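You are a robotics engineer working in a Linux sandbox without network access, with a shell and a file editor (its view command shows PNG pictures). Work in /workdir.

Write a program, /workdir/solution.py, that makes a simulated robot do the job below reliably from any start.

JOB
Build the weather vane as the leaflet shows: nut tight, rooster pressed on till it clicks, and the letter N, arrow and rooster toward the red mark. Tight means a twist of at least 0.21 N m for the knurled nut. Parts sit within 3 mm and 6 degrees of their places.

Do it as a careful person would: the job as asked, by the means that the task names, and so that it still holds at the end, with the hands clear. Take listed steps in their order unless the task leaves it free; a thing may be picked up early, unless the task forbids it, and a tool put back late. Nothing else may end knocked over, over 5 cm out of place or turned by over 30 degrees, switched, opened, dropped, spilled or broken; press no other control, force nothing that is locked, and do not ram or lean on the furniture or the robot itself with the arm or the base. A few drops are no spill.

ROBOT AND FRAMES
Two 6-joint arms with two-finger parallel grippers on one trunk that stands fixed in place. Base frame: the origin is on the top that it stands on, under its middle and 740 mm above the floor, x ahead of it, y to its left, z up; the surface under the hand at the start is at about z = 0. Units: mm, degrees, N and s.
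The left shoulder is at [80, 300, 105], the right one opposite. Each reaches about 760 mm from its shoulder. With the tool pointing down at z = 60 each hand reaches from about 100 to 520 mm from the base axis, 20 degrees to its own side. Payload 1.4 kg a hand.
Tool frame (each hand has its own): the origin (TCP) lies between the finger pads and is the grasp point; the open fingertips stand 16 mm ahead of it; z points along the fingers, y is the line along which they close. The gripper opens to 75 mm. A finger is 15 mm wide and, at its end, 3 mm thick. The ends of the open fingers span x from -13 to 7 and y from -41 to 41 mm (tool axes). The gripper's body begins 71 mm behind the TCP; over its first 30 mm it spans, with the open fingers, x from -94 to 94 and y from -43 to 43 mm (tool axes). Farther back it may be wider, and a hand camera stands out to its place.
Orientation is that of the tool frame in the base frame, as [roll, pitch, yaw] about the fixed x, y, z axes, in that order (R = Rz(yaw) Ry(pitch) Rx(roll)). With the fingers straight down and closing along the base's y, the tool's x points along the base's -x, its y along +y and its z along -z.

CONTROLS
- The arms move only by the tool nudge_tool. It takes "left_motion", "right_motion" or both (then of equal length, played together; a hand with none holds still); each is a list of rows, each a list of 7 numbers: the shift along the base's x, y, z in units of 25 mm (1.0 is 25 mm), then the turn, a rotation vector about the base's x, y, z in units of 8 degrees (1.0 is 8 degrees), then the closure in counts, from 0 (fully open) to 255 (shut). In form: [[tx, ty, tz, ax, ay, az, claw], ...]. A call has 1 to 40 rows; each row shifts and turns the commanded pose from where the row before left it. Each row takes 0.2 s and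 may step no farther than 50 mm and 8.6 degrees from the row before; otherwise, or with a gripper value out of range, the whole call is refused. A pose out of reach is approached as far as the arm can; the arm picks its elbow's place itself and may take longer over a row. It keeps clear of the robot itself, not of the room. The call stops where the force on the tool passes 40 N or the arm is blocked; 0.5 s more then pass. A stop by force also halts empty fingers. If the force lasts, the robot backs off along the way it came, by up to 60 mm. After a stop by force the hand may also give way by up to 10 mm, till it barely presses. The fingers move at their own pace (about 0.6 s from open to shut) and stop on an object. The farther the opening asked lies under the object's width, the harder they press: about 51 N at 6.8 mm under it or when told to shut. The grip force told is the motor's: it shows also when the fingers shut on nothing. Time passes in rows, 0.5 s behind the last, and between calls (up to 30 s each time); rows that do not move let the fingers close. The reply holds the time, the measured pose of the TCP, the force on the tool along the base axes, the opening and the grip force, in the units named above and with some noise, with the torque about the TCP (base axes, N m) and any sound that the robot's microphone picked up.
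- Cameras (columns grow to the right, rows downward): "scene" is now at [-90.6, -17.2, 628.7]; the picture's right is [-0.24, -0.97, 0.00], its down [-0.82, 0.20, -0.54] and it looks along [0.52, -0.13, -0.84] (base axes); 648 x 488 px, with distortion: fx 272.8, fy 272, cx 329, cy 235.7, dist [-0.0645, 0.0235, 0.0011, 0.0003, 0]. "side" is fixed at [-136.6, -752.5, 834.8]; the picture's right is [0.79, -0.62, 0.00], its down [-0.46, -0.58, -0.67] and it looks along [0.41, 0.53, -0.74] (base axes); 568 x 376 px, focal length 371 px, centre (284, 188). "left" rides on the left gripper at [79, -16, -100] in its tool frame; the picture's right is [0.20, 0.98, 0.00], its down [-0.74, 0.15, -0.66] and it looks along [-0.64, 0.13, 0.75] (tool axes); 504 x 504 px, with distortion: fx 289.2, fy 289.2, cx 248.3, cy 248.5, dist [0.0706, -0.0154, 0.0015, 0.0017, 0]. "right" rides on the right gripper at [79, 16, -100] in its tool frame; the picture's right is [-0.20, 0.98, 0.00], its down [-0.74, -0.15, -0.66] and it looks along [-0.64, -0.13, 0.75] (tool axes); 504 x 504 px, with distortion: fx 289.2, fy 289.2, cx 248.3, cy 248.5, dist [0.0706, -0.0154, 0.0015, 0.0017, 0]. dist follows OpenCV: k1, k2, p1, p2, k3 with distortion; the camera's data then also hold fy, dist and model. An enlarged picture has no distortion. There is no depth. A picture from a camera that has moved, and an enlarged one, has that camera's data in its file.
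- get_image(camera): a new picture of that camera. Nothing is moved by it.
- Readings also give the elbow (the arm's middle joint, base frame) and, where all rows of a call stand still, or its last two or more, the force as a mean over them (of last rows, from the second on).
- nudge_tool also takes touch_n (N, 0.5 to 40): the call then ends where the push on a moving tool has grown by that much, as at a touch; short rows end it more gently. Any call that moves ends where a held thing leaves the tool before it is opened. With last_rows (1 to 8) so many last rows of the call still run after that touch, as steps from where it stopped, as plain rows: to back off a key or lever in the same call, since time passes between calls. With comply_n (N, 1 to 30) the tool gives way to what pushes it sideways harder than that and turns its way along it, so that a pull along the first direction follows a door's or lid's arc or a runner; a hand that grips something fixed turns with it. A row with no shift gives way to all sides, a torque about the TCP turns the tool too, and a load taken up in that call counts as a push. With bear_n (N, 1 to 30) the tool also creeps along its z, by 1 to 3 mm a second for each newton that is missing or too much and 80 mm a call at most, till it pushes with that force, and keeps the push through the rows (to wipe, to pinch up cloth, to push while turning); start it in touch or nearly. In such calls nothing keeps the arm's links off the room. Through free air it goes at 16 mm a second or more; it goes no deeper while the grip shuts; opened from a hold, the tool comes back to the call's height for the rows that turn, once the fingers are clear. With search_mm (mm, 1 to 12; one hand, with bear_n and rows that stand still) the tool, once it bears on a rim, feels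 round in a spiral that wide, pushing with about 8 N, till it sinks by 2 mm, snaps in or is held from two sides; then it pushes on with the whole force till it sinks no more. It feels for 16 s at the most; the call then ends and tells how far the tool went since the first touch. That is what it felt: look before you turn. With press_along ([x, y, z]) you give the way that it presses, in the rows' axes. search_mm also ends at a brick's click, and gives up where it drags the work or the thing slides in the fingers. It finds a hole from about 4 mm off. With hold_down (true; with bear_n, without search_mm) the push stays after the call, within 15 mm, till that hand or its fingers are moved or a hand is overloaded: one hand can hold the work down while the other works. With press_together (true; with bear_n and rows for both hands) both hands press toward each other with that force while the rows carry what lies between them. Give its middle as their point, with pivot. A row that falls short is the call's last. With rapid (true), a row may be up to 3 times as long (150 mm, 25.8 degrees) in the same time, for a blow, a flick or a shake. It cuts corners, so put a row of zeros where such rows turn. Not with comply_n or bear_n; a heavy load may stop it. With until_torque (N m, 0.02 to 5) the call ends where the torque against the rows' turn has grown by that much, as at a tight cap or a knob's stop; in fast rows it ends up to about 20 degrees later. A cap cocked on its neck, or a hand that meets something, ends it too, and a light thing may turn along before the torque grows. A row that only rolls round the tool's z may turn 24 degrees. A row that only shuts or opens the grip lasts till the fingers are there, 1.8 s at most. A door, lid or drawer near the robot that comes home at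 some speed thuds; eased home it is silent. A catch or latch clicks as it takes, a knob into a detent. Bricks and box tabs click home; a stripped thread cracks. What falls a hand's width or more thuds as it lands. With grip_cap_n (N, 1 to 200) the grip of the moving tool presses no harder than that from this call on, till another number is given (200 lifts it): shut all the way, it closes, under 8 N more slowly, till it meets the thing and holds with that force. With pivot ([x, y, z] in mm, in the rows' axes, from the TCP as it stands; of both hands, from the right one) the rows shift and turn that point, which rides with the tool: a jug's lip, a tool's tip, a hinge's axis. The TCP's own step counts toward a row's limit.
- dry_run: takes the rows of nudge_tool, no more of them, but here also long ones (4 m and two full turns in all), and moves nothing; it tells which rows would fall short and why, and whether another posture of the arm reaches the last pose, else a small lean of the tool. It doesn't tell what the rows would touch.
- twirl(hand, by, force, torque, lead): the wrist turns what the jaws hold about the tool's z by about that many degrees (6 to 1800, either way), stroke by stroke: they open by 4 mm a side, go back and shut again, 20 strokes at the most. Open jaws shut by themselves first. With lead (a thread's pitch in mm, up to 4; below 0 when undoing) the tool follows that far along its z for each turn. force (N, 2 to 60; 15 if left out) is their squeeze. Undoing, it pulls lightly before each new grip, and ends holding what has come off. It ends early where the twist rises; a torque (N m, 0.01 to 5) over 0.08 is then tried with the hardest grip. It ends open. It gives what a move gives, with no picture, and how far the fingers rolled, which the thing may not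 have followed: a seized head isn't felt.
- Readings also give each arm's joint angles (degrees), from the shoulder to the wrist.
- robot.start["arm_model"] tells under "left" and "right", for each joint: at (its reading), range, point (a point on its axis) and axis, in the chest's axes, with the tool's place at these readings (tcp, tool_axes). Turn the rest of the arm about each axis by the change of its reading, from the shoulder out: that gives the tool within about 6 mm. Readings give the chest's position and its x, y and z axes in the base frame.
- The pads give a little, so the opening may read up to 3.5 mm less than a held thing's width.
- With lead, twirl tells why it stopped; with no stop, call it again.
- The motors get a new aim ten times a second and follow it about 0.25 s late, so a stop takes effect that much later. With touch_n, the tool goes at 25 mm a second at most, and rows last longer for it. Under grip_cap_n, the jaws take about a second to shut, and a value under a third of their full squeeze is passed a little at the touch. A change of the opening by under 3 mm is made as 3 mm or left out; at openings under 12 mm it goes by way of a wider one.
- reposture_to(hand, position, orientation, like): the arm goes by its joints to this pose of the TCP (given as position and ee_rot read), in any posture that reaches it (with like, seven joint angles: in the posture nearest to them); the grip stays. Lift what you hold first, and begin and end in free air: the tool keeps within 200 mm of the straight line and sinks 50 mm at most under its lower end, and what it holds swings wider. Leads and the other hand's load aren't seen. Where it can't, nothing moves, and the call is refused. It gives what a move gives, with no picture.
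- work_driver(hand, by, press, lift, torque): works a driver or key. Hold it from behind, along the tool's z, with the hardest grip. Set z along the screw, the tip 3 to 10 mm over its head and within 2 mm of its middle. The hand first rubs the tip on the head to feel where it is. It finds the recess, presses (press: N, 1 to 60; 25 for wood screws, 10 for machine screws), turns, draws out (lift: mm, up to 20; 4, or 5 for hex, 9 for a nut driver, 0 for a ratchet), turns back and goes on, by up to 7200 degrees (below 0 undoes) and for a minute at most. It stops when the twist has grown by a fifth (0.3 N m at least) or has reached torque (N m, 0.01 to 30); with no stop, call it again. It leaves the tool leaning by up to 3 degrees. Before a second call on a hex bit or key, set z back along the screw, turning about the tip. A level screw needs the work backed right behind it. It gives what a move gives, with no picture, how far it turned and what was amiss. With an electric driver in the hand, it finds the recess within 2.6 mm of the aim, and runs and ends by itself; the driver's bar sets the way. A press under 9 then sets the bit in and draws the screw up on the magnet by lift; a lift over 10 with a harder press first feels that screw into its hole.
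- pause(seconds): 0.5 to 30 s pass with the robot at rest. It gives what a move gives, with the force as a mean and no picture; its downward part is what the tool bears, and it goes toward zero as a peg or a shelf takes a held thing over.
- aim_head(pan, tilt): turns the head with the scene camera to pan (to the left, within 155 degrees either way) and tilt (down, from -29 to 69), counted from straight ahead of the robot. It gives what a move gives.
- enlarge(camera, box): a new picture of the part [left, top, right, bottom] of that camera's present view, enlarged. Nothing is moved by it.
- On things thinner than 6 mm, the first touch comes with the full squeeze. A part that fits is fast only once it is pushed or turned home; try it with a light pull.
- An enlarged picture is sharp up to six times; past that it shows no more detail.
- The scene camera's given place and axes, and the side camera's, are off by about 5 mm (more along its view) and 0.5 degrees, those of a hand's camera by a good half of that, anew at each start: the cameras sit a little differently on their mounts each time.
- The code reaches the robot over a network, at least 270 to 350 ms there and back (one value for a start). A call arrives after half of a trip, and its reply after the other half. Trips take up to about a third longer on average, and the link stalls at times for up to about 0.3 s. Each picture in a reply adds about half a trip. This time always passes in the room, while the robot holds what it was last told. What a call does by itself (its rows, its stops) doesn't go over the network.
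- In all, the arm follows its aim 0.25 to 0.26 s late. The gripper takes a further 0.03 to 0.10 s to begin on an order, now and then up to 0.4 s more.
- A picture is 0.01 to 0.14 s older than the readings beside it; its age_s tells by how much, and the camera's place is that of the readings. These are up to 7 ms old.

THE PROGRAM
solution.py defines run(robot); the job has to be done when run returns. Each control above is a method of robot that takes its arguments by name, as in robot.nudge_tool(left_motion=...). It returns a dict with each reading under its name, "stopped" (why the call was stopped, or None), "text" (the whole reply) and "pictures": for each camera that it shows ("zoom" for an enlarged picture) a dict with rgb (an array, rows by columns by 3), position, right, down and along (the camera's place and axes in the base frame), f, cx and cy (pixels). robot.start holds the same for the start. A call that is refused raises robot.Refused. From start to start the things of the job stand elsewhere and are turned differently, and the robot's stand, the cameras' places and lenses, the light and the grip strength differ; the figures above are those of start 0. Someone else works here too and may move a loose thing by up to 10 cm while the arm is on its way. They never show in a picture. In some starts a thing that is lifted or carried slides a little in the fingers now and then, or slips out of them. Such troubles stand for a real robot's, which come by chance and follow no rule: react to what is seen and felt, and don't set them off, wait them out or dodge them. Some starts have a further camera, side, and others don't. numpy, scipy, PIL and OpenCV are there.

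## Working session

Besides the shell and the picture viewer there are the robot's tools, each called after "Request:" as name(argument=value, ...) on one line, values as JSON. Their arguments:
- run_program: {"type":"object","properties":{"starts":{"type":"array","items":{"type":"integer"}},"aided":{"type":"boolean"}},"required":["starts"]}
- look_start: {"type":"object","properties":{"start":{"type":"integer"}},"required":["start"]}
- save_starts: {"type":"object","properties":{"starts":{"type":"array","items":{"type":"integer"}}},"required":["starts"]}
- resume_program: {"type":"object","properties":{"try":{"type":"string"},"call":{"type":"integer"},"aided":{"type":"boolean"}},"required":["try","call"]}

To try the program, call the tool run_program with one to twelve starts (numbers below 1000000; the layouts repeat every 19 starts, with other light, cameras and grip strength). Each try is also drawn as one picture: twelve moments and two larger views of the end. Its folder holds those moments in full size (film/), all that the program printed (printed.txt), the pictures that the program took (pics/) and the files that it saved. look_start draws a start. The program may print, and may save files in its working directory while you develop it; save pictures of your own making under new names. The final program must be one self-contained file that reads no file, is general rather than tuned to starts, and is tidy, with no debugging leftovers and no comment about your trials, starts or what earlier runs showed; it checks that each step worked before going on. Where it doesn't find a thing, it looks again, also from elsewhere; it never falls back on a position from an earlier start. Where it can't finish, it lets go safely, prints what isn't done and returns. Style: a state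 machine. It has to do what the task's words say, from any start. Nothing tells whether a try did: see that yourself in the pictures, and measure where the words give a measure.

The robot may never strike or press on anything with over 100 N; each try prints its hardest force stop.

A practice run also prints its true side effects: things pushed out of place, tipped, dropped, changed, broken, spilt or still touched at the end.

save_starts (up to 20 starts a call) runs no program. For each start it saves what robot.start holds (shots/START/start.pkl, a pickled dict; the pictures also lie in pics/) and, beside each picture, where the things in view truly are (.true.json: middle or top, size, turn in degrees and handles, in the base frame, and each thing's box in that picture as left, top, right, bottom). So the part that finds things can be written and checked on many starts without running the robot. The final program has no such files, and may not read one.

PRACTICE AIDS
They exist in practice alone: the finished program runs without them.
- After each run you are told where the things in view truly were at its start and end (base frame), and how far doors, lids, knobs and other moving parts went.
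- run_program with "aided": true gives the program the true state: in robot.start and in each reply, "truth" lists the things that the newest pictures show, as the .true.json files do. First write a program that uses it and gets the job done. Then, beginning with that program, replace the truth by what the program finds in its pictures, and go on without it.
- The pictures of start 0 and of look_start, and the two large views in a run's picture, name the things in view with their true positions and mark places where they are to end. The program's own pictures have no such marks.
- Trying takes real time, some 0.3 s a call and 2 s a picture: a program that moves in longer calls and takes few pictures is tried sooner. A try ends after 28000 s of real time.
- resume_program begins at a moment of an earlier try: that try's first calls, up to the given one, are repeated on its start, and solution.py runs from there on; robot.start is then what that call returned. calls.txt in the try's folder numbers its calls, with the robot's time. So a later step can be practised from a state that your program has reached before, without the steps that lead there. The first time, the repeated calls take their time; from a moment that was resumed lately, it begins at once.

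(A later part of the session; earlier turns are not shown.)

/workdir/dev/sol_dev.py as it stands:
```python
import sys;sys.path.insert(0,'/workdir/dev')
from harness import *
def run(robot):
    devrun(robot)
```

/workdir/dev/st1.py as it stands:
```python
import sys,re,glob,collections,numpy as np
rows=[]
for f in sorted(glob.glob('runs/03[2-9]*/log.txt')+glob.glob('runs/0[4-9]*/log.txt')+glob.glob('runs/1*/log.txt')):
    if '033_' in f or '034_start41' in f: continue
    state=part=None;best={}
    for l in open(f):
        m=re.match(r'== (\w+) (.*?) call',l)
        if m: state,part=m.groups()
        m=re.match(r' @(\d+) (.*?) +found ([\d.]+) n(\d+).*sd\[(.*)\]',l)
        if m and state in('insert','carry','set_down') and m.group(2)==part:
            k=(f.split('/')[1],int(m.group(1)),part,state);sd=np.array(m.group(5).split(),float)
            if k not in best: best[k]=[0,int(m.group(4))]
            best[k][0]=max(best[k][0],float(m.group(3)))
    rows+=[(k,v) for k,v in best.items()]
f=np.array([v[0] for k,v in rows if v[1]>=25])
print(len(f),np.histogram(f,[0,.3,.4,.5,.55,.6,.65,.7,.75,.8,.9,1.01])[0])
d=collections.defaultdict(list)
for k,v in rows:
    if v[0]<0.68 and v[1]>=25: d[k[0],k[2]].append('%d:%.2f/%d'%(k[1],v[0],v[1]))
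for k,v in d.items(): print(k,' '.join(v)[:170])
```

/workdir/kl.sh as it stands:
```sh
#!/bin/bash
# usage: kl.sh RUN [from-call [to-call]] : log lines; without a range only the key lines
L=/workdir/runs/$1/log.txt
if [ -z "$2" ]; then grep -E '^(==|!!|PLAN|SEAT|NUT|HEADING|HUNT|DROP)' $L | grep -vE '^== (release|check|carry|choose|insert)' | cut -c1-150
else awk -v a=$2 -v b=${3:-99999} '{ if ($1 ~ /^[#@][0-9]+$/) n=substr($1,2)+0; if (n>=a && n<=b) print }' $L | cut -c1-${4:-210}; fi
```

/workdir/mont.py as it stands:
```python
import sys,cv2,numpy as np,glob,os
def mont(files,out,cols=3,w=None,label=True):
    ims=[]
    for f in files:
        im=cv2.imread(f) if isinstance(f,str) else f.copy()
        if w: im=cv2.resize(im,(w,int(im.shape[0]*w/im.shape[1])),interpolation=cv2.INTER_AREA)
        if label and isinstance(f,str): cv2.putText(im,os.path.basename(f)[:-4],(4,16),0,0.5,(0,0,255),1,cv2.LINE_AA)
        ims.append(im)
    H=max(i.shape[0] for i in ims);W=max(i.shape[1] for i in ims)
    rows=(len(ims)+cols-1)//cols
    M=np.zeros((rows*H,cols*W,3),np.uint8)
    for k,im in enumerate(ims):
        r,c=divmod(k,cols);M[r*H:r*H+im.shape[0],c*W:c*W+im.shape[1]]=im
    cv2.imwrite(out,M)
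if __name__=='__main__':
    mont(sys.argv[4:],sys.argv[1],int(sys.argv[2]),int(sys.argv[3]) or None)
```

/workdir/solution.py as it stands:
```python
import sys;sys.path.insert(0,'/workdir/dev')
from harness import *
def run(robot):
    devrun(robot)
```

```bash
cd /workdir; nproc; cp -r src src_bak7; for s in 109 111 113 112; do echo == $s; ./kl.sh 041_start$s | grep -E "TROUBLE|HUNT sure|PLAN|== (find|put_down|shove|tighten|point|finish)" | awk '!(/^PLAN/ && /skew None/)' | cut -c1-120; done
```

```text
2
== 109
PLAN mast right tilt 64 w 12 cost 0.3 turn 90 skew 0 -> base final [389. 2. 56.]
PLAN sleeve left tilt 46 w 28 cost 3.7 turn 45 skew 0 -> mast final [390. 2. 60.]
PLAN large ball left tilt 46 w 56 cost 2.2 turn 45 skew 0 -> mast final [390. 3. 86.]
PLAN cross right tilt 46 w 24.8 cost 0.8 turn 90 skew 0 -> mast final [392. 3. 136.]
PLAN S left tilt 32 w 29.9 cost 1.0 turn 0 skew 0 -> cross final [391. 89. 153.]
PLAN N left tilt 20 w 6 cost 3.3 turn 0 skew 0 -> holder rest [344. 232. 43.]
PLAN N right tilt 52 w 6 cost 0.8 turn 0 skew 0 -> cross final [389. -81. 155.]
!! TROUBLE insert N call 339 Trouble('the cross is not to be seen')
PLAN W right tilt 44 w 6 cost 0.6 turn 180 skew 0 -> cross final [474. 5. 155.]
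PLAN E left tilt 32 w 6 cost 1.6 turn 0 skew 0 -> cross final [303. -1. 156.]
PLAN small ball right tilt 38 w 40 cost 0.4 turn 150 skew 0 -> mast final [387. 0. 160.]
PLAN nut right tilt 38 w 30.7 cost 0.2 turn 135 skew 0 -> mast final [388. 3. 198.]
== tighten nut call 596 t1018 real2140
PLAN strokes left 46 (460.0, 350.0)
PLAN arrow left tilt 42 w 21.8 cost 0.3 turn 330 skew 0 -> mast final [389. 2. 207.]
PLAN rooster left tilt 48 w 8 cost 0.9 turn 0 skew 0 -> arrow final [389. 3. 251.]
== point rooster call 801 t1529 real3090
== finish rooster call 828 t1600 real3177
== finish - call 832 t1607 real3184
== 111
PLAN mast right tilt 64 w 12 cost 0.3 turn 90 skew 0 -> base final [387. 0. 56.]
PLAN sleeve right tilt 46 w 28 cost 3.6 turn 135 skew 0 -> mast final [388. -0. 60.]
PLAN large ball left tilt 46 w 56 cost 2.2 turn 45 skew 0 -> mast final [388. -1. 85.]
PLAN cross right tilt 46 w 24.8 cost 0.7 turn 90 skew 0 -> mast final [391. -2. 134.]
!! TROUBLE carry cross call 157 Trouble('the cross slipped out of the fingers')
== find cross call 159 t326 real614
HUNT sure True [ 396.7 -200.1 -0.1] up [-0. 0. 1.] low -0.4
PLAN cross left tilt 46 w 24.8 cost 2.2 turn 90 skew 0 -> mast final [391. -3. 135.]
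PLAN S left tilt 20 w 29.9 cost 2.0 turn 0 skew 0 -> cross final [387. 85. 153.]
PLAN N left tilt 4 w 6 cost 3.2 turn 0 skew 0 -> holder rest [344. 203. 44.]
PLAN N right tilt 36 w 30 cost 0.4 turn 0 skew 0 -> cross final [389. -83. 157.]
PLAN W right tilt 40 w 6 cost 0.5 turn 0 skew 0 -> cross final [473. -2. 153.]
PLAN E left tilt 40 w 6 cost 1.0 turn 0 skew 0 -> cross final [302. -2. 154.]
PLAN small ball left tilt 38 w 40 cost 0.1 turn 45 skew 0 -> mast final [390. -0. 159.]
PLAN nut right tilt 38 w 30.7 cost 0.2 turn 135 skew 0 -> mast final [388. 0. 198.]
== tighten nut call 447 t873 real1698
PLAN strokes left 50 (462.5, 352.5)
PLAN arrow left tilt 42 w 21.8 cost 0.7 turn 120 skew 0 -> mast final [388. 0. 206.]
PLAN rooster left tilt 44 w 8 cost 2.1 turn 0 skew 0 -> arrow final [384. -2. 252.]
!! TROUBLE pick rooster call 618 Trouble('there is no clear way for the left arm')
PLAN rooster left tilt 46 w 8 cost 2.8 turn 0 skew -4 -> arrow final [384. -2. 252.]
== point rooster call 658 t1404 real2834
== finish rooster call 685 t1473 real2915
== finish - call 689 t1480 real2922
== 113
PLAN mast right tilt 64 w 12 cost 0.1 turn 90 skew 0 -> base final [ 389. -207. 56.]
PLAN sleeve right tilt 46 w 28 cost 3.7 turn 105 skew 0 -> mast final [ 389. -207. 60.]
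PLAN large ball right tilt 46 w 56 cost 2.5 turn 105 skew 0 -> mast final [ 389. -207. 85.]
PLAN cross right tilt 38 w 24.8 cost 0.4 turn 90 skew 0 -> mast final [ 388. -208. 136.]
PLAN S right tilt 36 w 6 cost 2.4 turn 0 skew 0 -> cross final [ 391. -122. 153.]
PLAN N right tilt 28 w 6 cost 2.7 turn 0 skew 0 -> holder rest [271. -3. 44.]
PLAN N right tilt 32 w 30 cost 0.7 turn 0 skew 0 -> cross final [ 392. -292. 156.]
PLAN W right tilt 32 w 6 cost 0.0 turn 0 skew 0 -> cross final [ 473. -207. 154.]
PLAN E left tilt 28 w 6 cost 2.8 turn 0 skew 0 -> holder rest [270. -1. 44.]
PLAN E right tilt 32 w 6 cost 0.4 turn 0 skew 0 -> cross final [ 302. -208. 155.]
PLAN small ball right tilt 34 w 40 cost 0.1 turn 105 skew 0 -> mast final [ 389. -206. 160.]
PLAN nut right tilt 30 w 30.7 cost 2.3 turn 105 skew 0 -> mast final [ 387. -205. 199.]
== tighten nut call 652 t1051 real2218
PLAN strokes right 42 (160.0, 50.0)
PLAN arrow right tilt 54 w 21.8 cost 0.9 turn 0 skew 0 -> mast final [ 386. -206. 207.]
PLAN rooster right tilt 50 w 8 cost 0.2 turn 0 skew 0 -> arrow final [ 387. -204. 252.]
!! TROUBLE pick rooster call 825 Trouble('the rooster is not where it was')
== find rooster call 827 t1466 real2960
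PLAN rooster right tilt 42 w 8 cost 1.5 turn 0 skew 0 -> arrow final [ 387. -204. 252.]
== point rooster call 865 t1533 real3063
== finish rooster call 882 t1569 real3108
== finish - call 888 t1581 real3118
== 112
PLAN mast right tilt 64 w 12 cost 0.3 turn 90 skew 0 -> base final [ 387. -104. 56.]
PLAN sleeve right tilt 38 w 28 cost 3.9 turn 120 skew 0 -> mast final [ 388. -105. 60.]
PLAN large ball right tilt 46 w 56 cost 2.3 turn 120 skew 0 -> mast final [ 388. -104. 86.]
PLAN cross right tilt 42 w 24.8 cost 0.4 turn 90 skew 0 -> mast final [ 388. -105. 136.]
PLAN S left tilt 8 w 6 cost 3.2 turn 0 skew 0 -> holder rest [335. 103. 43.]
PLAN S right tilt 36 w 6 cost 0.5 turn 0 skew 0 -> cross final [394. -19. 154.]
PLAN N right tilt 32 w 6 cost 2.9 turn 0 skew 0 -> holder rest [337. 100. 44.]
PLAN N right tilt 32 w 30 cost 0.5 turn 0 skew 0 -> cross final [ 387. -189. 157.]
PLAN W right tilt 32 w 6 cost 0.1 turn 0 skew 0 -> cross final [ 475. -109. 153.]
PLAN E right tilt 36 w 28.0 cost 1.3 turn 0 skew 0 -> cross final [ 305. -105. 154.]
PLAN small ball right tilt 34 w 40 cost 0.0 turn 120 skew 0 -> mast final [ 391. -108. 160.]
PLAN nut right tilt 34 w 30.7 cost 0.1 turn 120 skew 0 -> mast final [ 389. -106. 198.]
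== tighten nut call 477 t898 real1738
PLAN strokes right 46 (175.0, 65.0)
PLAN arrow left tilt 58 w 21.8 cost 0.9 turn 330 skew 0 -> mast final [ 388. -104. 206.]
PLAN rooster right tilt 50 w 8 cost 0.4 turn 0 skew 0 -> arrow final [ 388. -103. 252.]
== point rooster call 707 t1397 real2792
== finish rooster call 716 t1418 real2817
== finish - call 720 t1426 real2822
```

```bash
cd /workdir && sed -i "s/runs\/03\[2-9\]\*\/log.txt')+glob.glob('runs\/0\[4-9\]\*/runs\/xx*\/log.txt')+glob.glob('runs\/041*/" dev/st1.py && python3 dev/st1.py | cut -c1-200; for s in 109 113; do grep -E "^== (insert|release)" runs/041_start$s/log.txt | awk '{for(i=1;i<=NF;i++) if($i=="call") c=$(i+1); if($2=="insert"){a=c}else{printf "%s:%d-%d ",$3,a,c}}'; echo; done
```

```text
1226 [  1   1   0   2   1   4  13  87 223 640 254]
('041_start101', 'S') 202:0.64/169
('041_start106', 'W') 351:0.64/417
('041_start108', 'mast') 55:0.67/241
('041_start108', 'S') 293:0.62/327 296:0.60/296 297:0.67/257
('041_start108', 'E') 419:0.67/63
('041_start109', 'N') 337:0.51/350
('041_start109', 'W') 456:0.67/316
('041_start112', 'S') 264:0.67/199
('041_start113', 'mast') 82:0.14/257
('041_start113', 'S') 322:0.52/237 324:0.67/258 325:0.37/238 333:0.59/239
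mast:50-64 sleeve:82-97 large:115-124 cross:141-160 S:177-185 N:202-215 N:346-438 W:455-474 E:491-500 small:518-548 nut:569-592 arrow:735-744 rooster:779-797 
mast:70-148 sleeve:166-174 large:193-215 cross:233-247 S:265-424 N:444-463 N:481-493 W:511-524 E:542-555 E:574-582 small:600-619 nut:638-648 arrow:786-798 rooster:846-861 
```

```bash
cd /workdir && ./kl.sh 041_start113 70 148 150 | grep -E "^OFF|touch_n" | cut -c1-170; echo; ./kl.sh 041_start113 265 424 170 | grep -E "^OFF|touch_n" | cut -c1-170 | head -60
```

```text
OFF mast [-0.75 0.62 46.18 -1.33 -0.64 2.45] grip [-0.24 -0.18 2.1 -1.49 -0.46 -0.9 ]
OFF mast [ 0.45 -0.95 37.43 -0.05 -0.23 -0.86] grip [-0.36 -0.29 2.8 -0.91 -0.46 -0.6 ]
OFF mast [-0.43 -0.32 37.13 0.13 -0.09 -0.25] grip [-0.4 -0.33 3.06 -0.7 -0.47 -0.5 ]
#81 t150.8 r n10 d[ 1.6 0.6 -38.1 -0.1 0. 0.2] c255 {'touch_n': 15} -> p[405.2, -198.7, 134.7] F[-1.1, -1.9, 8.2] M[-0.19, 0.27, 0.15] gap10.5/53 
OFF mast [ 5.06 -2.97 23.48 0.21 7.72 -0.28] grip [-1.08 -0.68 2.53 -1.56 12.44 -0.67]
OFF mast [ 5.91 -3.23 37.45 0.02 8.33 -0.22] grip [-0.9 -0.67 3.22 -1.73 13.2 -0.59]
OFF mast [-0.99 -0.88 40.93 0.07 -0.57 0.21] grip [-1. -0.76 3.59 -1.95 13.22 -0.6 ]
OFF mast [ 0.14 0.35 37.94 0.07 -0.28 -0.21] grip [-1.07 -0.78 3.77 -1.83 13.16 -0.55]
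OFF mast [-1.65 -0.01 36.43 0.25 0.27 0.05] grip [-1.11 -0.79 3.81 -1.81 13.1 -0.54]
#104 t176.7 r n10 d[ 2.4 0.6 -38.6 -0. -0. -0. ] c255 {'touch_n': 15} -> p[401.1, -192.3, 128.3] F[3.9, -0.3, 0.5] M[-0.06, -0.3, 0.06] gap10.5/53 
OFF mast [17.86 8.45 16.2 1.84 -8. -0.71] grip [-1.17 -0.77 4.3 -1.43 8.06 -0.37]
OFF mast [16.67 6.97 40.29 2.08 -7.79 -0.76] grip [-1.08 -0.69 3.75 -1.5 7.99 -0.41]
OFF mast [-0.43 -0.47 41.58 0.18 -0.03 0.11] grip [-1.05 -0.67 3.59 -1.54 7.96 -0.42]
OFF mast [ 2.12 -1.33 38.7 0.03 -0.3 -0.18] grip [-1.05 -0.67 3.62 -1.49 7.94 -0.42]
OFF mast [ 1.1 -1.2 37.04 -0.11 -0.07 -0.01] grip [-1.06 -0.67 3.69 -1.47 7.92 -0.42]
OFF mast [ 0.33 0.73 37.21 0.19 -0.05 0.05] grip [-1.06 -0.67 3.68 -1.47 7.92 -0.42]
#127 t201.0 r n10 d[ -0.5 1. -38.3 -0. 0. 0. ] c255 {'touch_n': 15} -> p[394.0, -198.6, 113.8] F[-6.4, -1.7, 6.2] M[0.01, 0.43, 0.07] gap10.5/53 
OFF mast [ 3.98 -0.42 -0.3 -0.29 -0.02 -1.08] grip [-1.01 -0.64 3.37 -1.57 7.94 -0.47]
OFF mast [ 3.29 -0.35 40.03 -0.09 0.32 -0.54] grip [-1.04 -0.67 3.44 -1.87 8.25 -0.6 ]
OFF mast [-4.95 -0.81 41.73 0.01 0.31 -0.21] grip [-1.01 -0.63 3.24 -1.88 8.4 -0.62]
OFF mast [-1.1 -0.22 37.57 -0.15 -0.21 0.14] grip [-1.01 -0.63 3.25 -1.89 8.38 -0.62]
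OFF mast [-2. -0.46 38.31 0.16 -0.28 -0.01] grip [-1.02 -0.63 3.26 -1.88 8.38 -0.62]
#146 t221.4 r n10 d[ 2.5 0.6 -38.2 -0. 0.1 -0. ] c255 {'touch_n': 15} -> p[394.4, -198.4, 114.0] F[-2.2, -0.5, 0.9] M[-0.03, 0.17, 0.04] gap10.5/53 
OFF mast [ 3.18 -0.46 -0.18 -0.68 0.49 -0.87] grip [-0.96 -0.6 2.99 -1.87 8.33 -0.62]

OFF S [-2.84 -4.99 23.37 -0.83 0.91 -0.48] grip [ 0.4 0.09 -0.66 0.04 -0.48 0.01]
OFF S [ 1.01 -1.98 21.86 0.39 0.39 -0.44] grip [ 0.47 0.07 -0.77 0.03 -0.46 0.09]
OFF S [ 0.56 -2.07 18.73 -0.62 -0.09 -0.08] grip [ 0.53 0.08 -0.93 0.03 -0.63 0.11]
OFF S [ 1.23 -2.71 16.15 0.23 0.17 -0.22] grip [ 0.57 0.09 -1. 0.04 -0.7 0.12]
OFF S [ 0.47 -2.13 18.53 -0.68 -0.02 -0. ] grip [ 0.6 0.09 -1.05 0.04 -0.76 0.12]
OFF S [ 1.46 -2.97 19.67 0.36 0.17 0.02] grip [ 0.64 0.1 -1.13 0.04 -0.89 0.12]
#293 t509.8 r n7 d[ -0.1 0.7 -21.9 -0. 0. -0. ] c255 {'touch_n': 15} -> p[394.7, -114.2, 185.0] F[-2.1, -0.5, 3.7] M[0.02, -0.01, 0.03] gap5.3/53 stopped in row 7 (right 
OFF S [-3.5 -1.77 16.33 1.77 5.8 -1.33] grip [ 0.68 0.11 -1.22 0.05 -0.97 0.14]
OFF S [-3.51 -2.89 16.62 1.32 3.25 -1.39] grip [ 0.71 0.11 -1.26 0.05 -1. 0.15]
OFF S [-1.21 -1.85 16.85 -0.31 -2.15 -0.25] grip [ 0.74 0.11 -1.32 0.05 -1.06 0.17]
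OFF S [-0.16 -1.83 16.81 -0.13 -0.27 0.23] grip [ 0.75 0.11 -1.35 0.04 -1.1 0.17]
OFF S [-0.34 -1.41 18.77 0.01 0.14 -0.16] grip [ 0.77 0.12 -1.4 0.04 -1.15 0.15]
OFF S [-0.07 -2.9 18.13 -0.32 0.19 -0.28] grip [ 0.78 0.13 -1.43 0.04 -1.19 0.15]
OFF S [ 0.65 -1.04 17.98 0.08 -0.11 0.11] grip [ 0.8 0.13 -1.47 0.04 -1.21 0.15]
#320 t539.6 r n6 d[ -0.6 1.3 -18.9 0. 0.1 -0. ] c255 {'touch_n': 15} -> p[396.3, -115.9, 185.2] F[-1.4, -1.4, 4.5] M[0.03, -0.01, 0.02] gap5.3/54 stopped in row 6 (right 
OFF S [-1.83 -0.49 16.41 3.01 6.18 0.33] grip [ 0.78 0.12 -1.44 0.04 -1.19 0.17]
OFF S [-4.42 -1.35 16.1 2.17 3.98 0.6 ] grip [ 0.8 0.13 -1.45 0.03 -1.17 0.18]
OFF S [ 0.18 -1.5 17.62 -0.67 -2.02 0.14] grip [ 0.81 0.13 -1.49 0.02 -1.19 0.18]
OFF S [ 1.4 -2.71 18.93 -0.3 0.84 -0.02] grip [ 0.82 0.13 -1.5 0.02 -1.21 0.18]
OFF S [ 1.52 -1.24 17.72 -0.13 -0.45 -0.15] grip [ 0.83 0.13 -1.53 0.02 -1.22 0.18]
OFF S [ 1.67 -1.3 17.15 0.2 -0.25 0.14] grip [ 0.84 0.13 -1.55 0.02 -1.24 0.18]
OFF S [ 1.61 -1.84 17.37 -0.29 0.02 0.16] grip [ 0.86 0.14 -1.57 0.01 -1.26 0.19]
#359 t582.1 r n6 d[ -0.3 2.2 -18.9 -0. 0. -0. ] c255 {'touch_n': 15} -> p[394.3, -119.8, 185.6] F[-2.0, -1.0, 2.3] M[-0.06, 0.03, 0.02] gap5.3/54 stopped in row 6 (right 
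OFF S [ 3.19 0.15 15.64 1.93 4.14 -0.87] grip [ 0.87 0.14 -1.6 0.01 -1.27 0.19]
OFF S [ 4.22 4.42 14.6 0.38 2.18 0.49] grip [ 0.9 0.14 -1.61 0.01 -1.27 0.18]
OFF S [-2.84 -2.2 18.57 0.51 -1.81 -0.21] grip [ 0.9 0.15 -1.59 0.01 -1.26 0.17]
OFF S [-4.93 -1.08 17.94 0.18 -0.08 -0.22] grip [-0.12 -0.1 0.07 0.17 -1.15 0.38]
OFF S [-1.4 -2.19 21.32 -0.16 0.09 0.12] grip [ 0.07 -0.06 -0.17 0.16 -1.16 0.35]
OFF S [ 0.37 -0.99 18.8 -0.13 0.54 0.11] grip [ 0.28 0.01 -0.54 0.15 -1.29 0.3 ]
OFF S [-3.35 -3.11 15.01 -0.33 -0.14 -0.43] grip [-0.22 -0.19 0.4 0.13 -1.36 0.55]
#390 t615.0 r n7 d[ 0.1 -0.8 -22. -0. -0. 0. ] c255 {'touch_n': 15} -> p[387.1, -120.2, 176.7] F[1.3, 0.9, 0.9] M[-0.03, 0.03, -0.01] gap5.3/53 
OFF S [ 3.64 -0.75 2.39 -0.03 1.95 -0.46] grip [-0.01 -0.13 0.08 0.11 -1.24 0.46]
OFF S [ 0.94 -0.23 17.59 0.09 0.39 -0.55] grip [ 0.05 -0.09 -0.07 0.07 -1.34 0.4 ]
OFF S [ 1.01 -0.32 16.44 -0.12 -0.11 -0.13] grip [ 0.17 -0.05 -0.28 0.08 -1.39 0.35]
OFF S [ 0.14 -0.33 17.93 0.24 0.12 0.22] grip [ 0.22 -0.03 -0.42 0.07 -1.44 0.32]
OFF S [ 0.42 -0.42 17.24 0.01 -0.04 0.17] grip [ 0.26 -0.02 -0.5 0.06 -1.47 0.31]
OFF S [-0.52 -0.09 18.2 -0.08 0.07 0.12] grip [ 0.29 -0.01 -0.58 0.07 -1.5 0.3 ]
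OFF S [-0.08 -1.25 18.86 -0.16 0.11 0.09] grip [ 0.31 -0.01 -0.61 0.07 -1.48 0.31]
#422 t648.4 r n6 d[ -1.4 0.6 -18.9 -0. -0. 0. ] c255 {'touch_n': 15} -> p[385.0, -119.5, 177.4] F[2.3, 0.8, 0.9] M[0.03, -0.02, -0.01] gap5.3/53 
OFF S [ 1.44 -0.47 0.93 -0.33 2.13 -0.15] grip [ 0.34 0. -0.66 0.08 -1.47 0.3 ]
```

```bash
cd /workdir && ./kl.sh 041_start109 322 438 190 | grep -E "^OFF|touch_n|==|PLAN" | cut -c1-170 | head -60
```

```text
#324 t600.6 r n6 d[ 0.4 2.3 -18.9 0. -0. 0. ] c255 {'touch_n': 15} -> p[391.4, -87.8, 190.2] F[2.0, -3.2, 8.5] M[-0.2, -0.03, -0.09] gap5.2/50 
OFF N [-2.2 0.75 9.01 1.36 -3.25 -1.89] grip [ 2.57 -1.76 4.8 2.96 -0.14 4.65]
OFF N [-2.56 1.26 13.55 -0.2 -2.37 -1.82] grip [ 2.51 -1.65 4.95 3.38 0.14 4.15]
== recover N call 339 t612 real1265
== carry N call 341 t621 real1273
PLAN N right tilt 34 w 6 cost 2.4 turn 0 skew None -> cross final [395. -80. 154.]
== insert N call 346 t636 real1314
OFF N [-6.66 3.45 16.85 2.36 -9.22 1.17] grip [-1.37 -1.86 12.27 -0.2 12.48 2.08]
OFF N [-1.86 0.29 21.47 -0.04 -0.6 0.2 ] grip [-1.46 -1.91 12.55 -0.32 12.64 2.11]
OFF N [-3.03 0.97 17.2 -0.11 -0.35 0.38] grip [-1.73 -1.97 13.16 -0.45 12.9 2.06]
OFF N [ 0.31 0.06 21.78 0.2 0.61 -0.45] grip [-1.66 -1.95 13.01 -0.55 12.86 2.06]
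OFF N [-2.14 1.39 17.66 -0.17 0.12 0.24] grip [-1.69 -1.96 13.08 -0.61 12.9 2.07]
OFF N [-1.4 0.74 18.27 -0.08 -0.1 -0.21] grip [-1.72 -1.97 13.15 -0.65 12.95 2.08]
#371 t666.5 r n6 d[ -0.2 -0.2 -18.9 0. 0. 0. ] c255 {'touch_n': 15} -> p[391.6, -86.4, 191.6] F[1.2, -4.3, 7.9] M[-0.18, 0.0, -0.05] gap5.2/50 
OFF N [-1.16 1.69 9.9 0.24 -5.01 -0.48] grip [-1.68 -1.98 13.13 -0.62 13.03 2.1 ]
OFF N [-3.4 2.54 18.88 0.3 -5.17 -0.76] grip [-1.68 -2. 13.2 -0.59 13.09 2.13]
OFF N [-2.83 1.28 21.25 -0.37 0.73 1.04] grip [-1.66 -2. 13.19 -0.59 13.08 2.15]
OFF N [ 1.53 1.34 13.9 -0.22 4.08 -0.04] grip [-1.68 -2.01 13.25 -0.61 13.09 2.18]
OFF N [-2.78 1.59 18.09 -0.17 -0.2 0.11] grip [-1.71 -2.01 13.3 -0.63 13.11 2.16]
OFF N [-0.65 0.47 21.99 -1.04 1.18 0.02] grip [-1.11 -1.78 11.45 -1.5 11.86 2.61]
OFF N [-0.48 1.54 17.59 0.51 -0.79 0.25] grip [-1.36 -1.78 12.36 -1.56 12.79 2.3 ]
#404 t705.2 r n6 d[ -0.1 -0.2 -18.9 0. 0. -0. ] c255 {'touch_n': 15} -> p[390.0, -86.0, 191.4] F[2.8, -2.5, 8.3] M[-0.22, -0.03, -0.03] gap5.2/50 
OFF N [-0.71 1.08 9.83 0.81 -5.25 -1.04] grip [-1.28 -1.82 12.41 -1.35 12.99 2.31]
OFF N [-2.38 1.3 17.64 1.02 -5.12 -1.35] grip [-1.3 -1.86 12.56 -1.21 13.13 2.31]
OFF N [ 2.11 -0.39 20.17 -0.43 4.02 2.02] grip [-0.99 -1.15 10.59 -1.81 10.76 1.19]
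OFF N [ 1.81 1.29 13.47 -0.39 1.65 0.23] grip [-1.2 -1.21 11.77 -2.48 12.27 1.32]
OFF N [-1.95 0.33 17.76 -0.19 -0.33 0.14] grip [-1.41 -1.24 12.39 -2.61 12.57 1.34]
OFF N [-1.95 0.08 19.12 -0.32 -0.35 0.37] grip [-1.59 -1.28 12.76 -2.68 12.68 1.28]
OFF N [ 0.12 0.14 21.56 0.03 0.21 0.19] grip [-1.66 -1.3 12.8 -2.69 12.63 1.29]
#436 t743.9 r n6 d[ -0.1 1.4 -19. 0. 0. -0. ] c255 {'touch_n': 15} -> p[389.9, -86.2, 189.6] F[4.0, -1.3, 3.3] M[-0.02, 0.03, -0.04] gap5.2/50 
OFF N [-0.75 0.65 6.13 0.22 -3.95 -0.66] grip [-1.6 -1.28 12.76 -2.59 12.67 1.21]
== release N call 438 t744 real1604
```

```bash
cd /workdir && ./kl.sh 041_start113 262 272 170; sed -n 262,272p runs/041_start113/calls.txt | tr '\n' ' '; ./kl.sh 041_start113 66 73 170
```

```text
 @262 S found 0.86 n232 off[ 0.3 0.4 -1.6 -0.9 0.7 0.4] sd[0.8 0.8 1.3 1.5 0.8 0.7] cpu0.2
LOAD True [ 1.14 -0.81 0.66 -0.44 1.05 0.22]
PLAN S right tilt 35 w 6 cost 1.6 turn 0 skew None -> cross final [ 391. -122. 153.]
#263 t468.6 r n6 d[-15.8 -32.1 52.1 0. -0. 0. ] c255 -> p[252.0, 162.8, 133.2] F[2.3, 4.0, 1.1] M[-0.03, -0.01, 0.01] gap5.3/53 
#264 t473.9 r n22 d[ 138.3 -281.8 68. -0.5 -0.8 24.6] c255 -> p[390.3, -120.0, 201.2] F[1.0, 0.0, 0.8] M[0.0, 0.0, 0.04] gap5.3/53 
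#265 t479.7 l n22 d[ 16.2 -559.4 -34.5 -13. 3.6 -58. ] c0 -> p[259.5, -97.6, 257.7] F[-0.6, 2.4, -1.8] M[0.04, 0.07, -0.01] gap75.0/0 
== insert S call 265 t480 real902
 @266 cross found 0.84 n470 off[-0. -0.3 -0.6 0.4 0.1 -0.1] sd[2.4 1.9 2.4 0.5 0.5 0.5] cpu0.2
 @266 S found 0.72 n311 off[ 1.4 -1.4 -2.9 -0.1 -0.3 0.6] sd[1.9 1.5 2.2 0.5 0.5 0.6] cpu0.1
 @266 S found 0.75 n295 off[ 1.4 -1.5 -1.9 -0.3 -1.5 0.7] sd[3.1 2.9 2.3 1.6 1.6 4. ] cpu0.1
 @267 mast found 0.81 n30 off[-2. 1.5 -2.3 -0.2 0. -0.6] sd[1.5 0.9 1.1 0.6 0.8 0.5] cpu0.1
 @267 cross found 0.36 n186 off[ 2. 1.3 1.4 -0.1 2.1 -0. ] sd[0.6 0.8 0.9 0.6 1.1 0.5] cpu0.2
 @267 S found 0.72 n231 off[ 0. 0.1 -0.8 -0.2 0.2 0.1] sd[0.2 0.2 0.8 0.4 0.3 0.3] cpu0.1
 @267 S found 0.52 n241 off[-0.1 -1.9 0.4 6.2 -0.1 0. ] sd[0.7 2.5 2.6 3.9 1.6 1.6] cpu0.1
OFF S [-2.84 -4.99 23.37 -0.83 0.91 -0.48] grip [ 0.4 0.09 -0.66 0.04 -0.48 0.01]
#268 t483.3 r n2 d[ 4.4 -3. -3.4 -0.9 -0.8 0.5] c255 -> p[393.9, -122.0, 198.9] F[-1.3, -0.1, -1.7] M[0.07, 0.01, -0.01] gap5.3/54 
#269 t484.3 r n1 d[-1.1 -0.4 0. -0. 0.2 0.1] c255 -> p[393.4, -121.7, 199.4] F[-0.4, -0.4, -1.0] M[-0.01, -0.04, 0.03] gap5.3/53 
#270 t485.3 r n1 d[-0.6 -0.7 -0.5 -0.1 0.1 0.1] c255 -> p[393.3, -123.2, 198.4] F[2.4, 0.6, 0.3] M[0.01, 0.03, -0.01] gap5.3/53 
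 @271 cross found 0.84 n475 off[ 0.5 0.2 0.4 0.3 0.1 -0.3] sd[0.7 0.6 1.5 0.5 1. 0.5] cpu0.1
 @271 S found 0.75 n256 off[-0.1 0.6 0.2 -0. -0.3 -0.1] sd[0.8 0.9 1.5 0.4 0.5 0.4] cpu0.0
 @271 S found 0.79 n252 off[-0.1 0.7 -0.2 -0.3 -1. -0.2] sd[2.6 2.6 1.6 1.6 1.6 4. ] cpu0.1
 @272 mast found 0.68 n37 off[-0.9 0.2 0. 0.3 0.1 0.2] sd[0.7 0.8 1. 0.4 0.8 0.4] cpu0.1
 @272 cross found 0.55 n187 off[ 3.3 1.3 0.2 -0.3 0.7 0.4] sd[0.5 0.6 0.6 0.3 0.4 0.3] cpu0.0
 @272 S found 0.73 n231 off[ 0. 0.1 -0.4 -0.1 0. 0.1] sd[0.2 0.2 0.7 0.3 0.3 0.3] cpu0.0
 @272 S found 0.75 n234 off[ 0.1 0.3 -0.9 -0.6 -0. 0.3] sd[0.7 2.5 2.6 3.9 1.6 1.6] cpu0.1
OFF S [ 1.01 -1.98 21.86 0.39 0.39 -0.44] grip [ 0.47 0.07 -0.77 0.03 -0.46 0.09]
262 464.3 s enlarge 263 468.6 s nudge_tool 264 473.9 s nudge_tool 265 479.7 s nudge_tool 266 480.1 s enlarge 267 481.2 s enlarge 268 483.3 s nudge_tool 269 484.3 s nudge_tool 270 485.3 s nudge_tool 271 485.6 s enlarge 272 486.5 s enlarge #66 t127.1 r n11 d[ 4.4 5.1 57.7 2.2 -1.8 0.1] c255 -> p[275.2, 6.3, 154.3] F[0.2, 1.1, -3.1] M[0.0, 0.0, -0.04] gap10.5/53 
== carry mast call 66 t127 real210
 @67 mast found 0.69 n229 off[-0.5 -1.2 -0.2 -0. -1.1 -0.2] sd[1. 0.9 1.3 1.5 0.8 0.7] cpu0.2
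 @67 mast found 0.73 n229 off[-0.7 -2.1 1.3 -0.2 -3.3 -0.7] sd[1.2 2.6 2.8 4.2 1.8 1.7] cpu0.1
LOAD True [-0.11 -1.17 -1.23 -0.05 0.16 -1.01]
PLAN mast right tilt 64 w 12 cost 0.1 turn 90 skew None -> base final [ 388. -207. 55.]
#68 t129.8 r n4 d[-11.2 -23.1 12.7 0. 0. 0. ] c255 -> p[263.3, -17.5, 167.0] F[1.5, 1.0, -1.8] M[0.02, 0.01, -0.01] gap10.5/53 
#69 t133.8 r n16 d[ 129.8 -182.1 -6.5 -2. -0.7 -62.7] c255 -> p[390.6, -196.4, 160.5] F[-0.2, -0.1, -0.9] M[0.01, 0.02, -0.02] gap10.5/53 
#70 t138.9 l n20 d[ 132.9 -470.8 -115. -4. 3.7 -130.3] c0 -> p[374.3, -6.9, 176.4] F[-0.3, -0.4, 0.3] M[0.01, 0.0, 0.02] gap75.0/0 
== insert mast call 70 t139 real236
 @71 base found 0.87 n217 off[-1.9 -1.3 1.7 0. -0.7 0.1] sd[2.1 2.1 2.4 0.4 0.3 0.4] cpu0.2
 @71 mast found 0.80 n272 off[ 0.7 0.8 1.5 -0.3 1.6 0.4] sd[2.3 1.7 2.4 0.5 0.7 0.6] cpu0.1
 @71 mast found 0.92 n275 off[ 0.8 0.7 2.2 -0.3 3.1 0.2] sd[3.4 3. 2.5 1.7 1.7 4. ] cpu0.1
 @72 mast found 0.87 n232 off[-0.4 -1.8 1.9 -0.2 -1. -0.7] sd[0.6 1.4 1.8 0.4 0.6 0.6] cpu0.2
OFF mast [-0.75 0.62 46.18 -1.33 -0.64 2.45] grip [-0.24 -0.18 2.1 -1.49 -0.46 -0.9 ]
#73 t142.1 r n3 d[ 0.4 -2.1 -10.1 1.3 0.6 -2.5] c255 -> p[391.4, -199.3, 151.0] F[0.5, 0.9, -0.8] M[-0.02, 0.03, 0.05] gap10.5/53 
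```

```bash
cd /workdir && python3 mont.py v/a.png 3 430 runs/041_start113/ov/0271.jpg runs/041_start113/ov/0272.jpg runs/041_start113/ov/0294.jpg runs/041_start113/ov/0079.jpg runs/041_start113/ov/0080.jpg runs/041_start113/ov/0082.jpg
```

```text
(no output)
```

View /workdir/v/a.png

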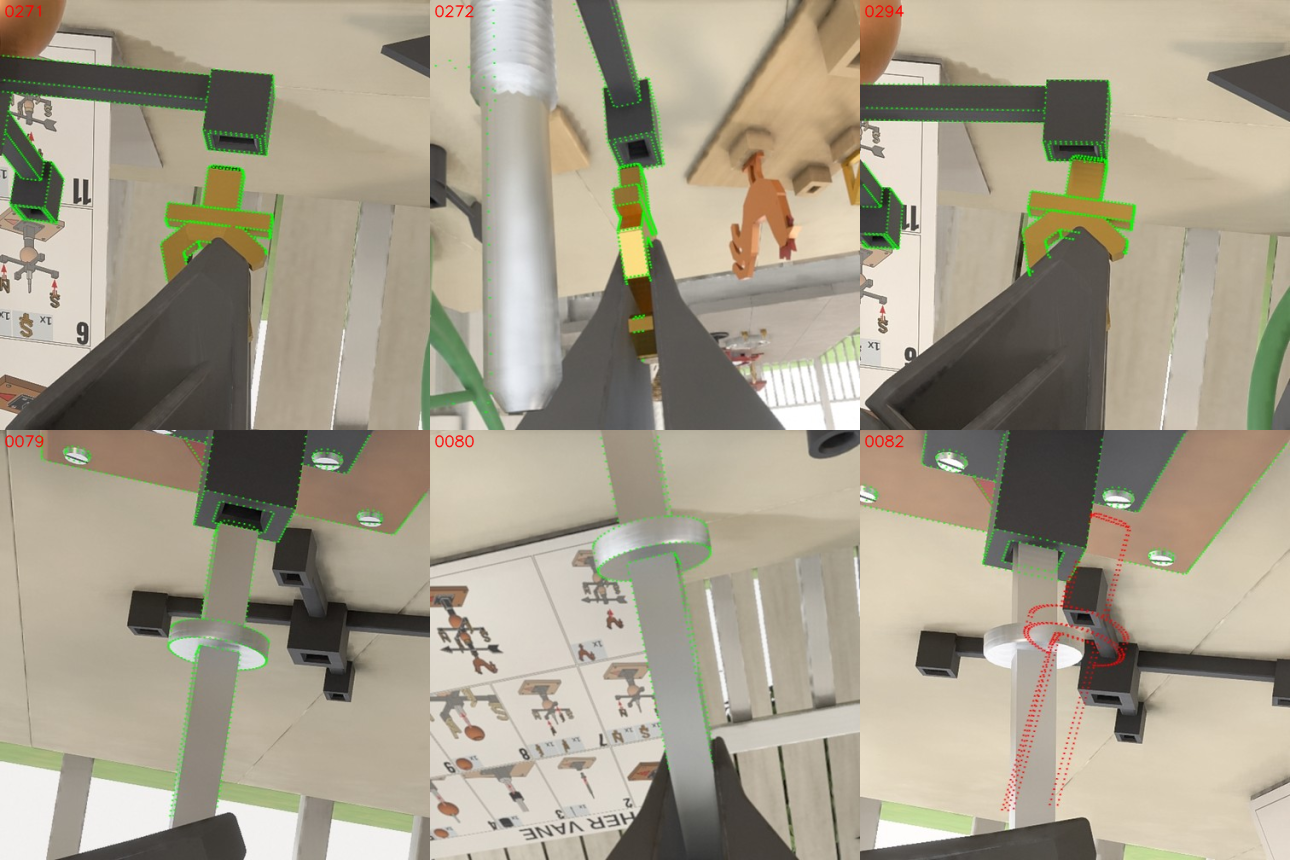

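```bash
cd /workdir && ls && wc -l src/*.py && cat dev/mk.sh && du -sh /workdir && df -h /workdir | tail -1
```

```text
dev
kl.sh
last.sh
mont.py
pics
runs
shots
solution.py
src
src_bak1
src_bak2
src_bak3
src_bak4
src_bak5
src_bak6
src_bak7
start0
v
    18 src/s00_head.py
   168 src/s10_geom.py
   239 src/s20_shape.py
   127 src/s25_parts.py
   226 src/s30_vision.py
   130 src/s32_detect.py
   225 src/s35_belief.py
   150 src/s40_plan.py
   199 src/s50_rig.py
   435 src/s55_grips.py
   158 src/s58_search.py
   170 src/s59_hunt.py
   221 src/s60_skills.py
   220 src/s65_turn.py
   256 src/s70_job.py
  2942 total
#!/bin/bash
# mk.sh [checkpoint path] : writes the dev stub
if [ -z "$1" ]; then cp /workdir/dev/sol_dev.py /workdir/solution.py; else
cat > /workdir/solution.py <<EOT
import sys;sys.path.insert(0,'/workdir/dev')
from harness import *
def run(robot):
    devrun(robot,'$(realpath $1)')
EOT
fi
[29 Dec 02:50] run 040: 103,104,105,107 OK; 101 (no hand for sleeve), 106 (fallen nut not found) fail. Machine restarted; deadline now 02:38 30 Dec
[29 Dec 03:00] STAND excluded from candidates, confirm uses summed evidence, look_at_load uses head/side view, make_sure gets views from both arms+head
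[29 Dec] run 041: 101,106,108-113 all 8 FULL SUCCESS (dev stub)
4.2G	/workdir
/dev/vda        252G  5.7G   76G   7% /
```

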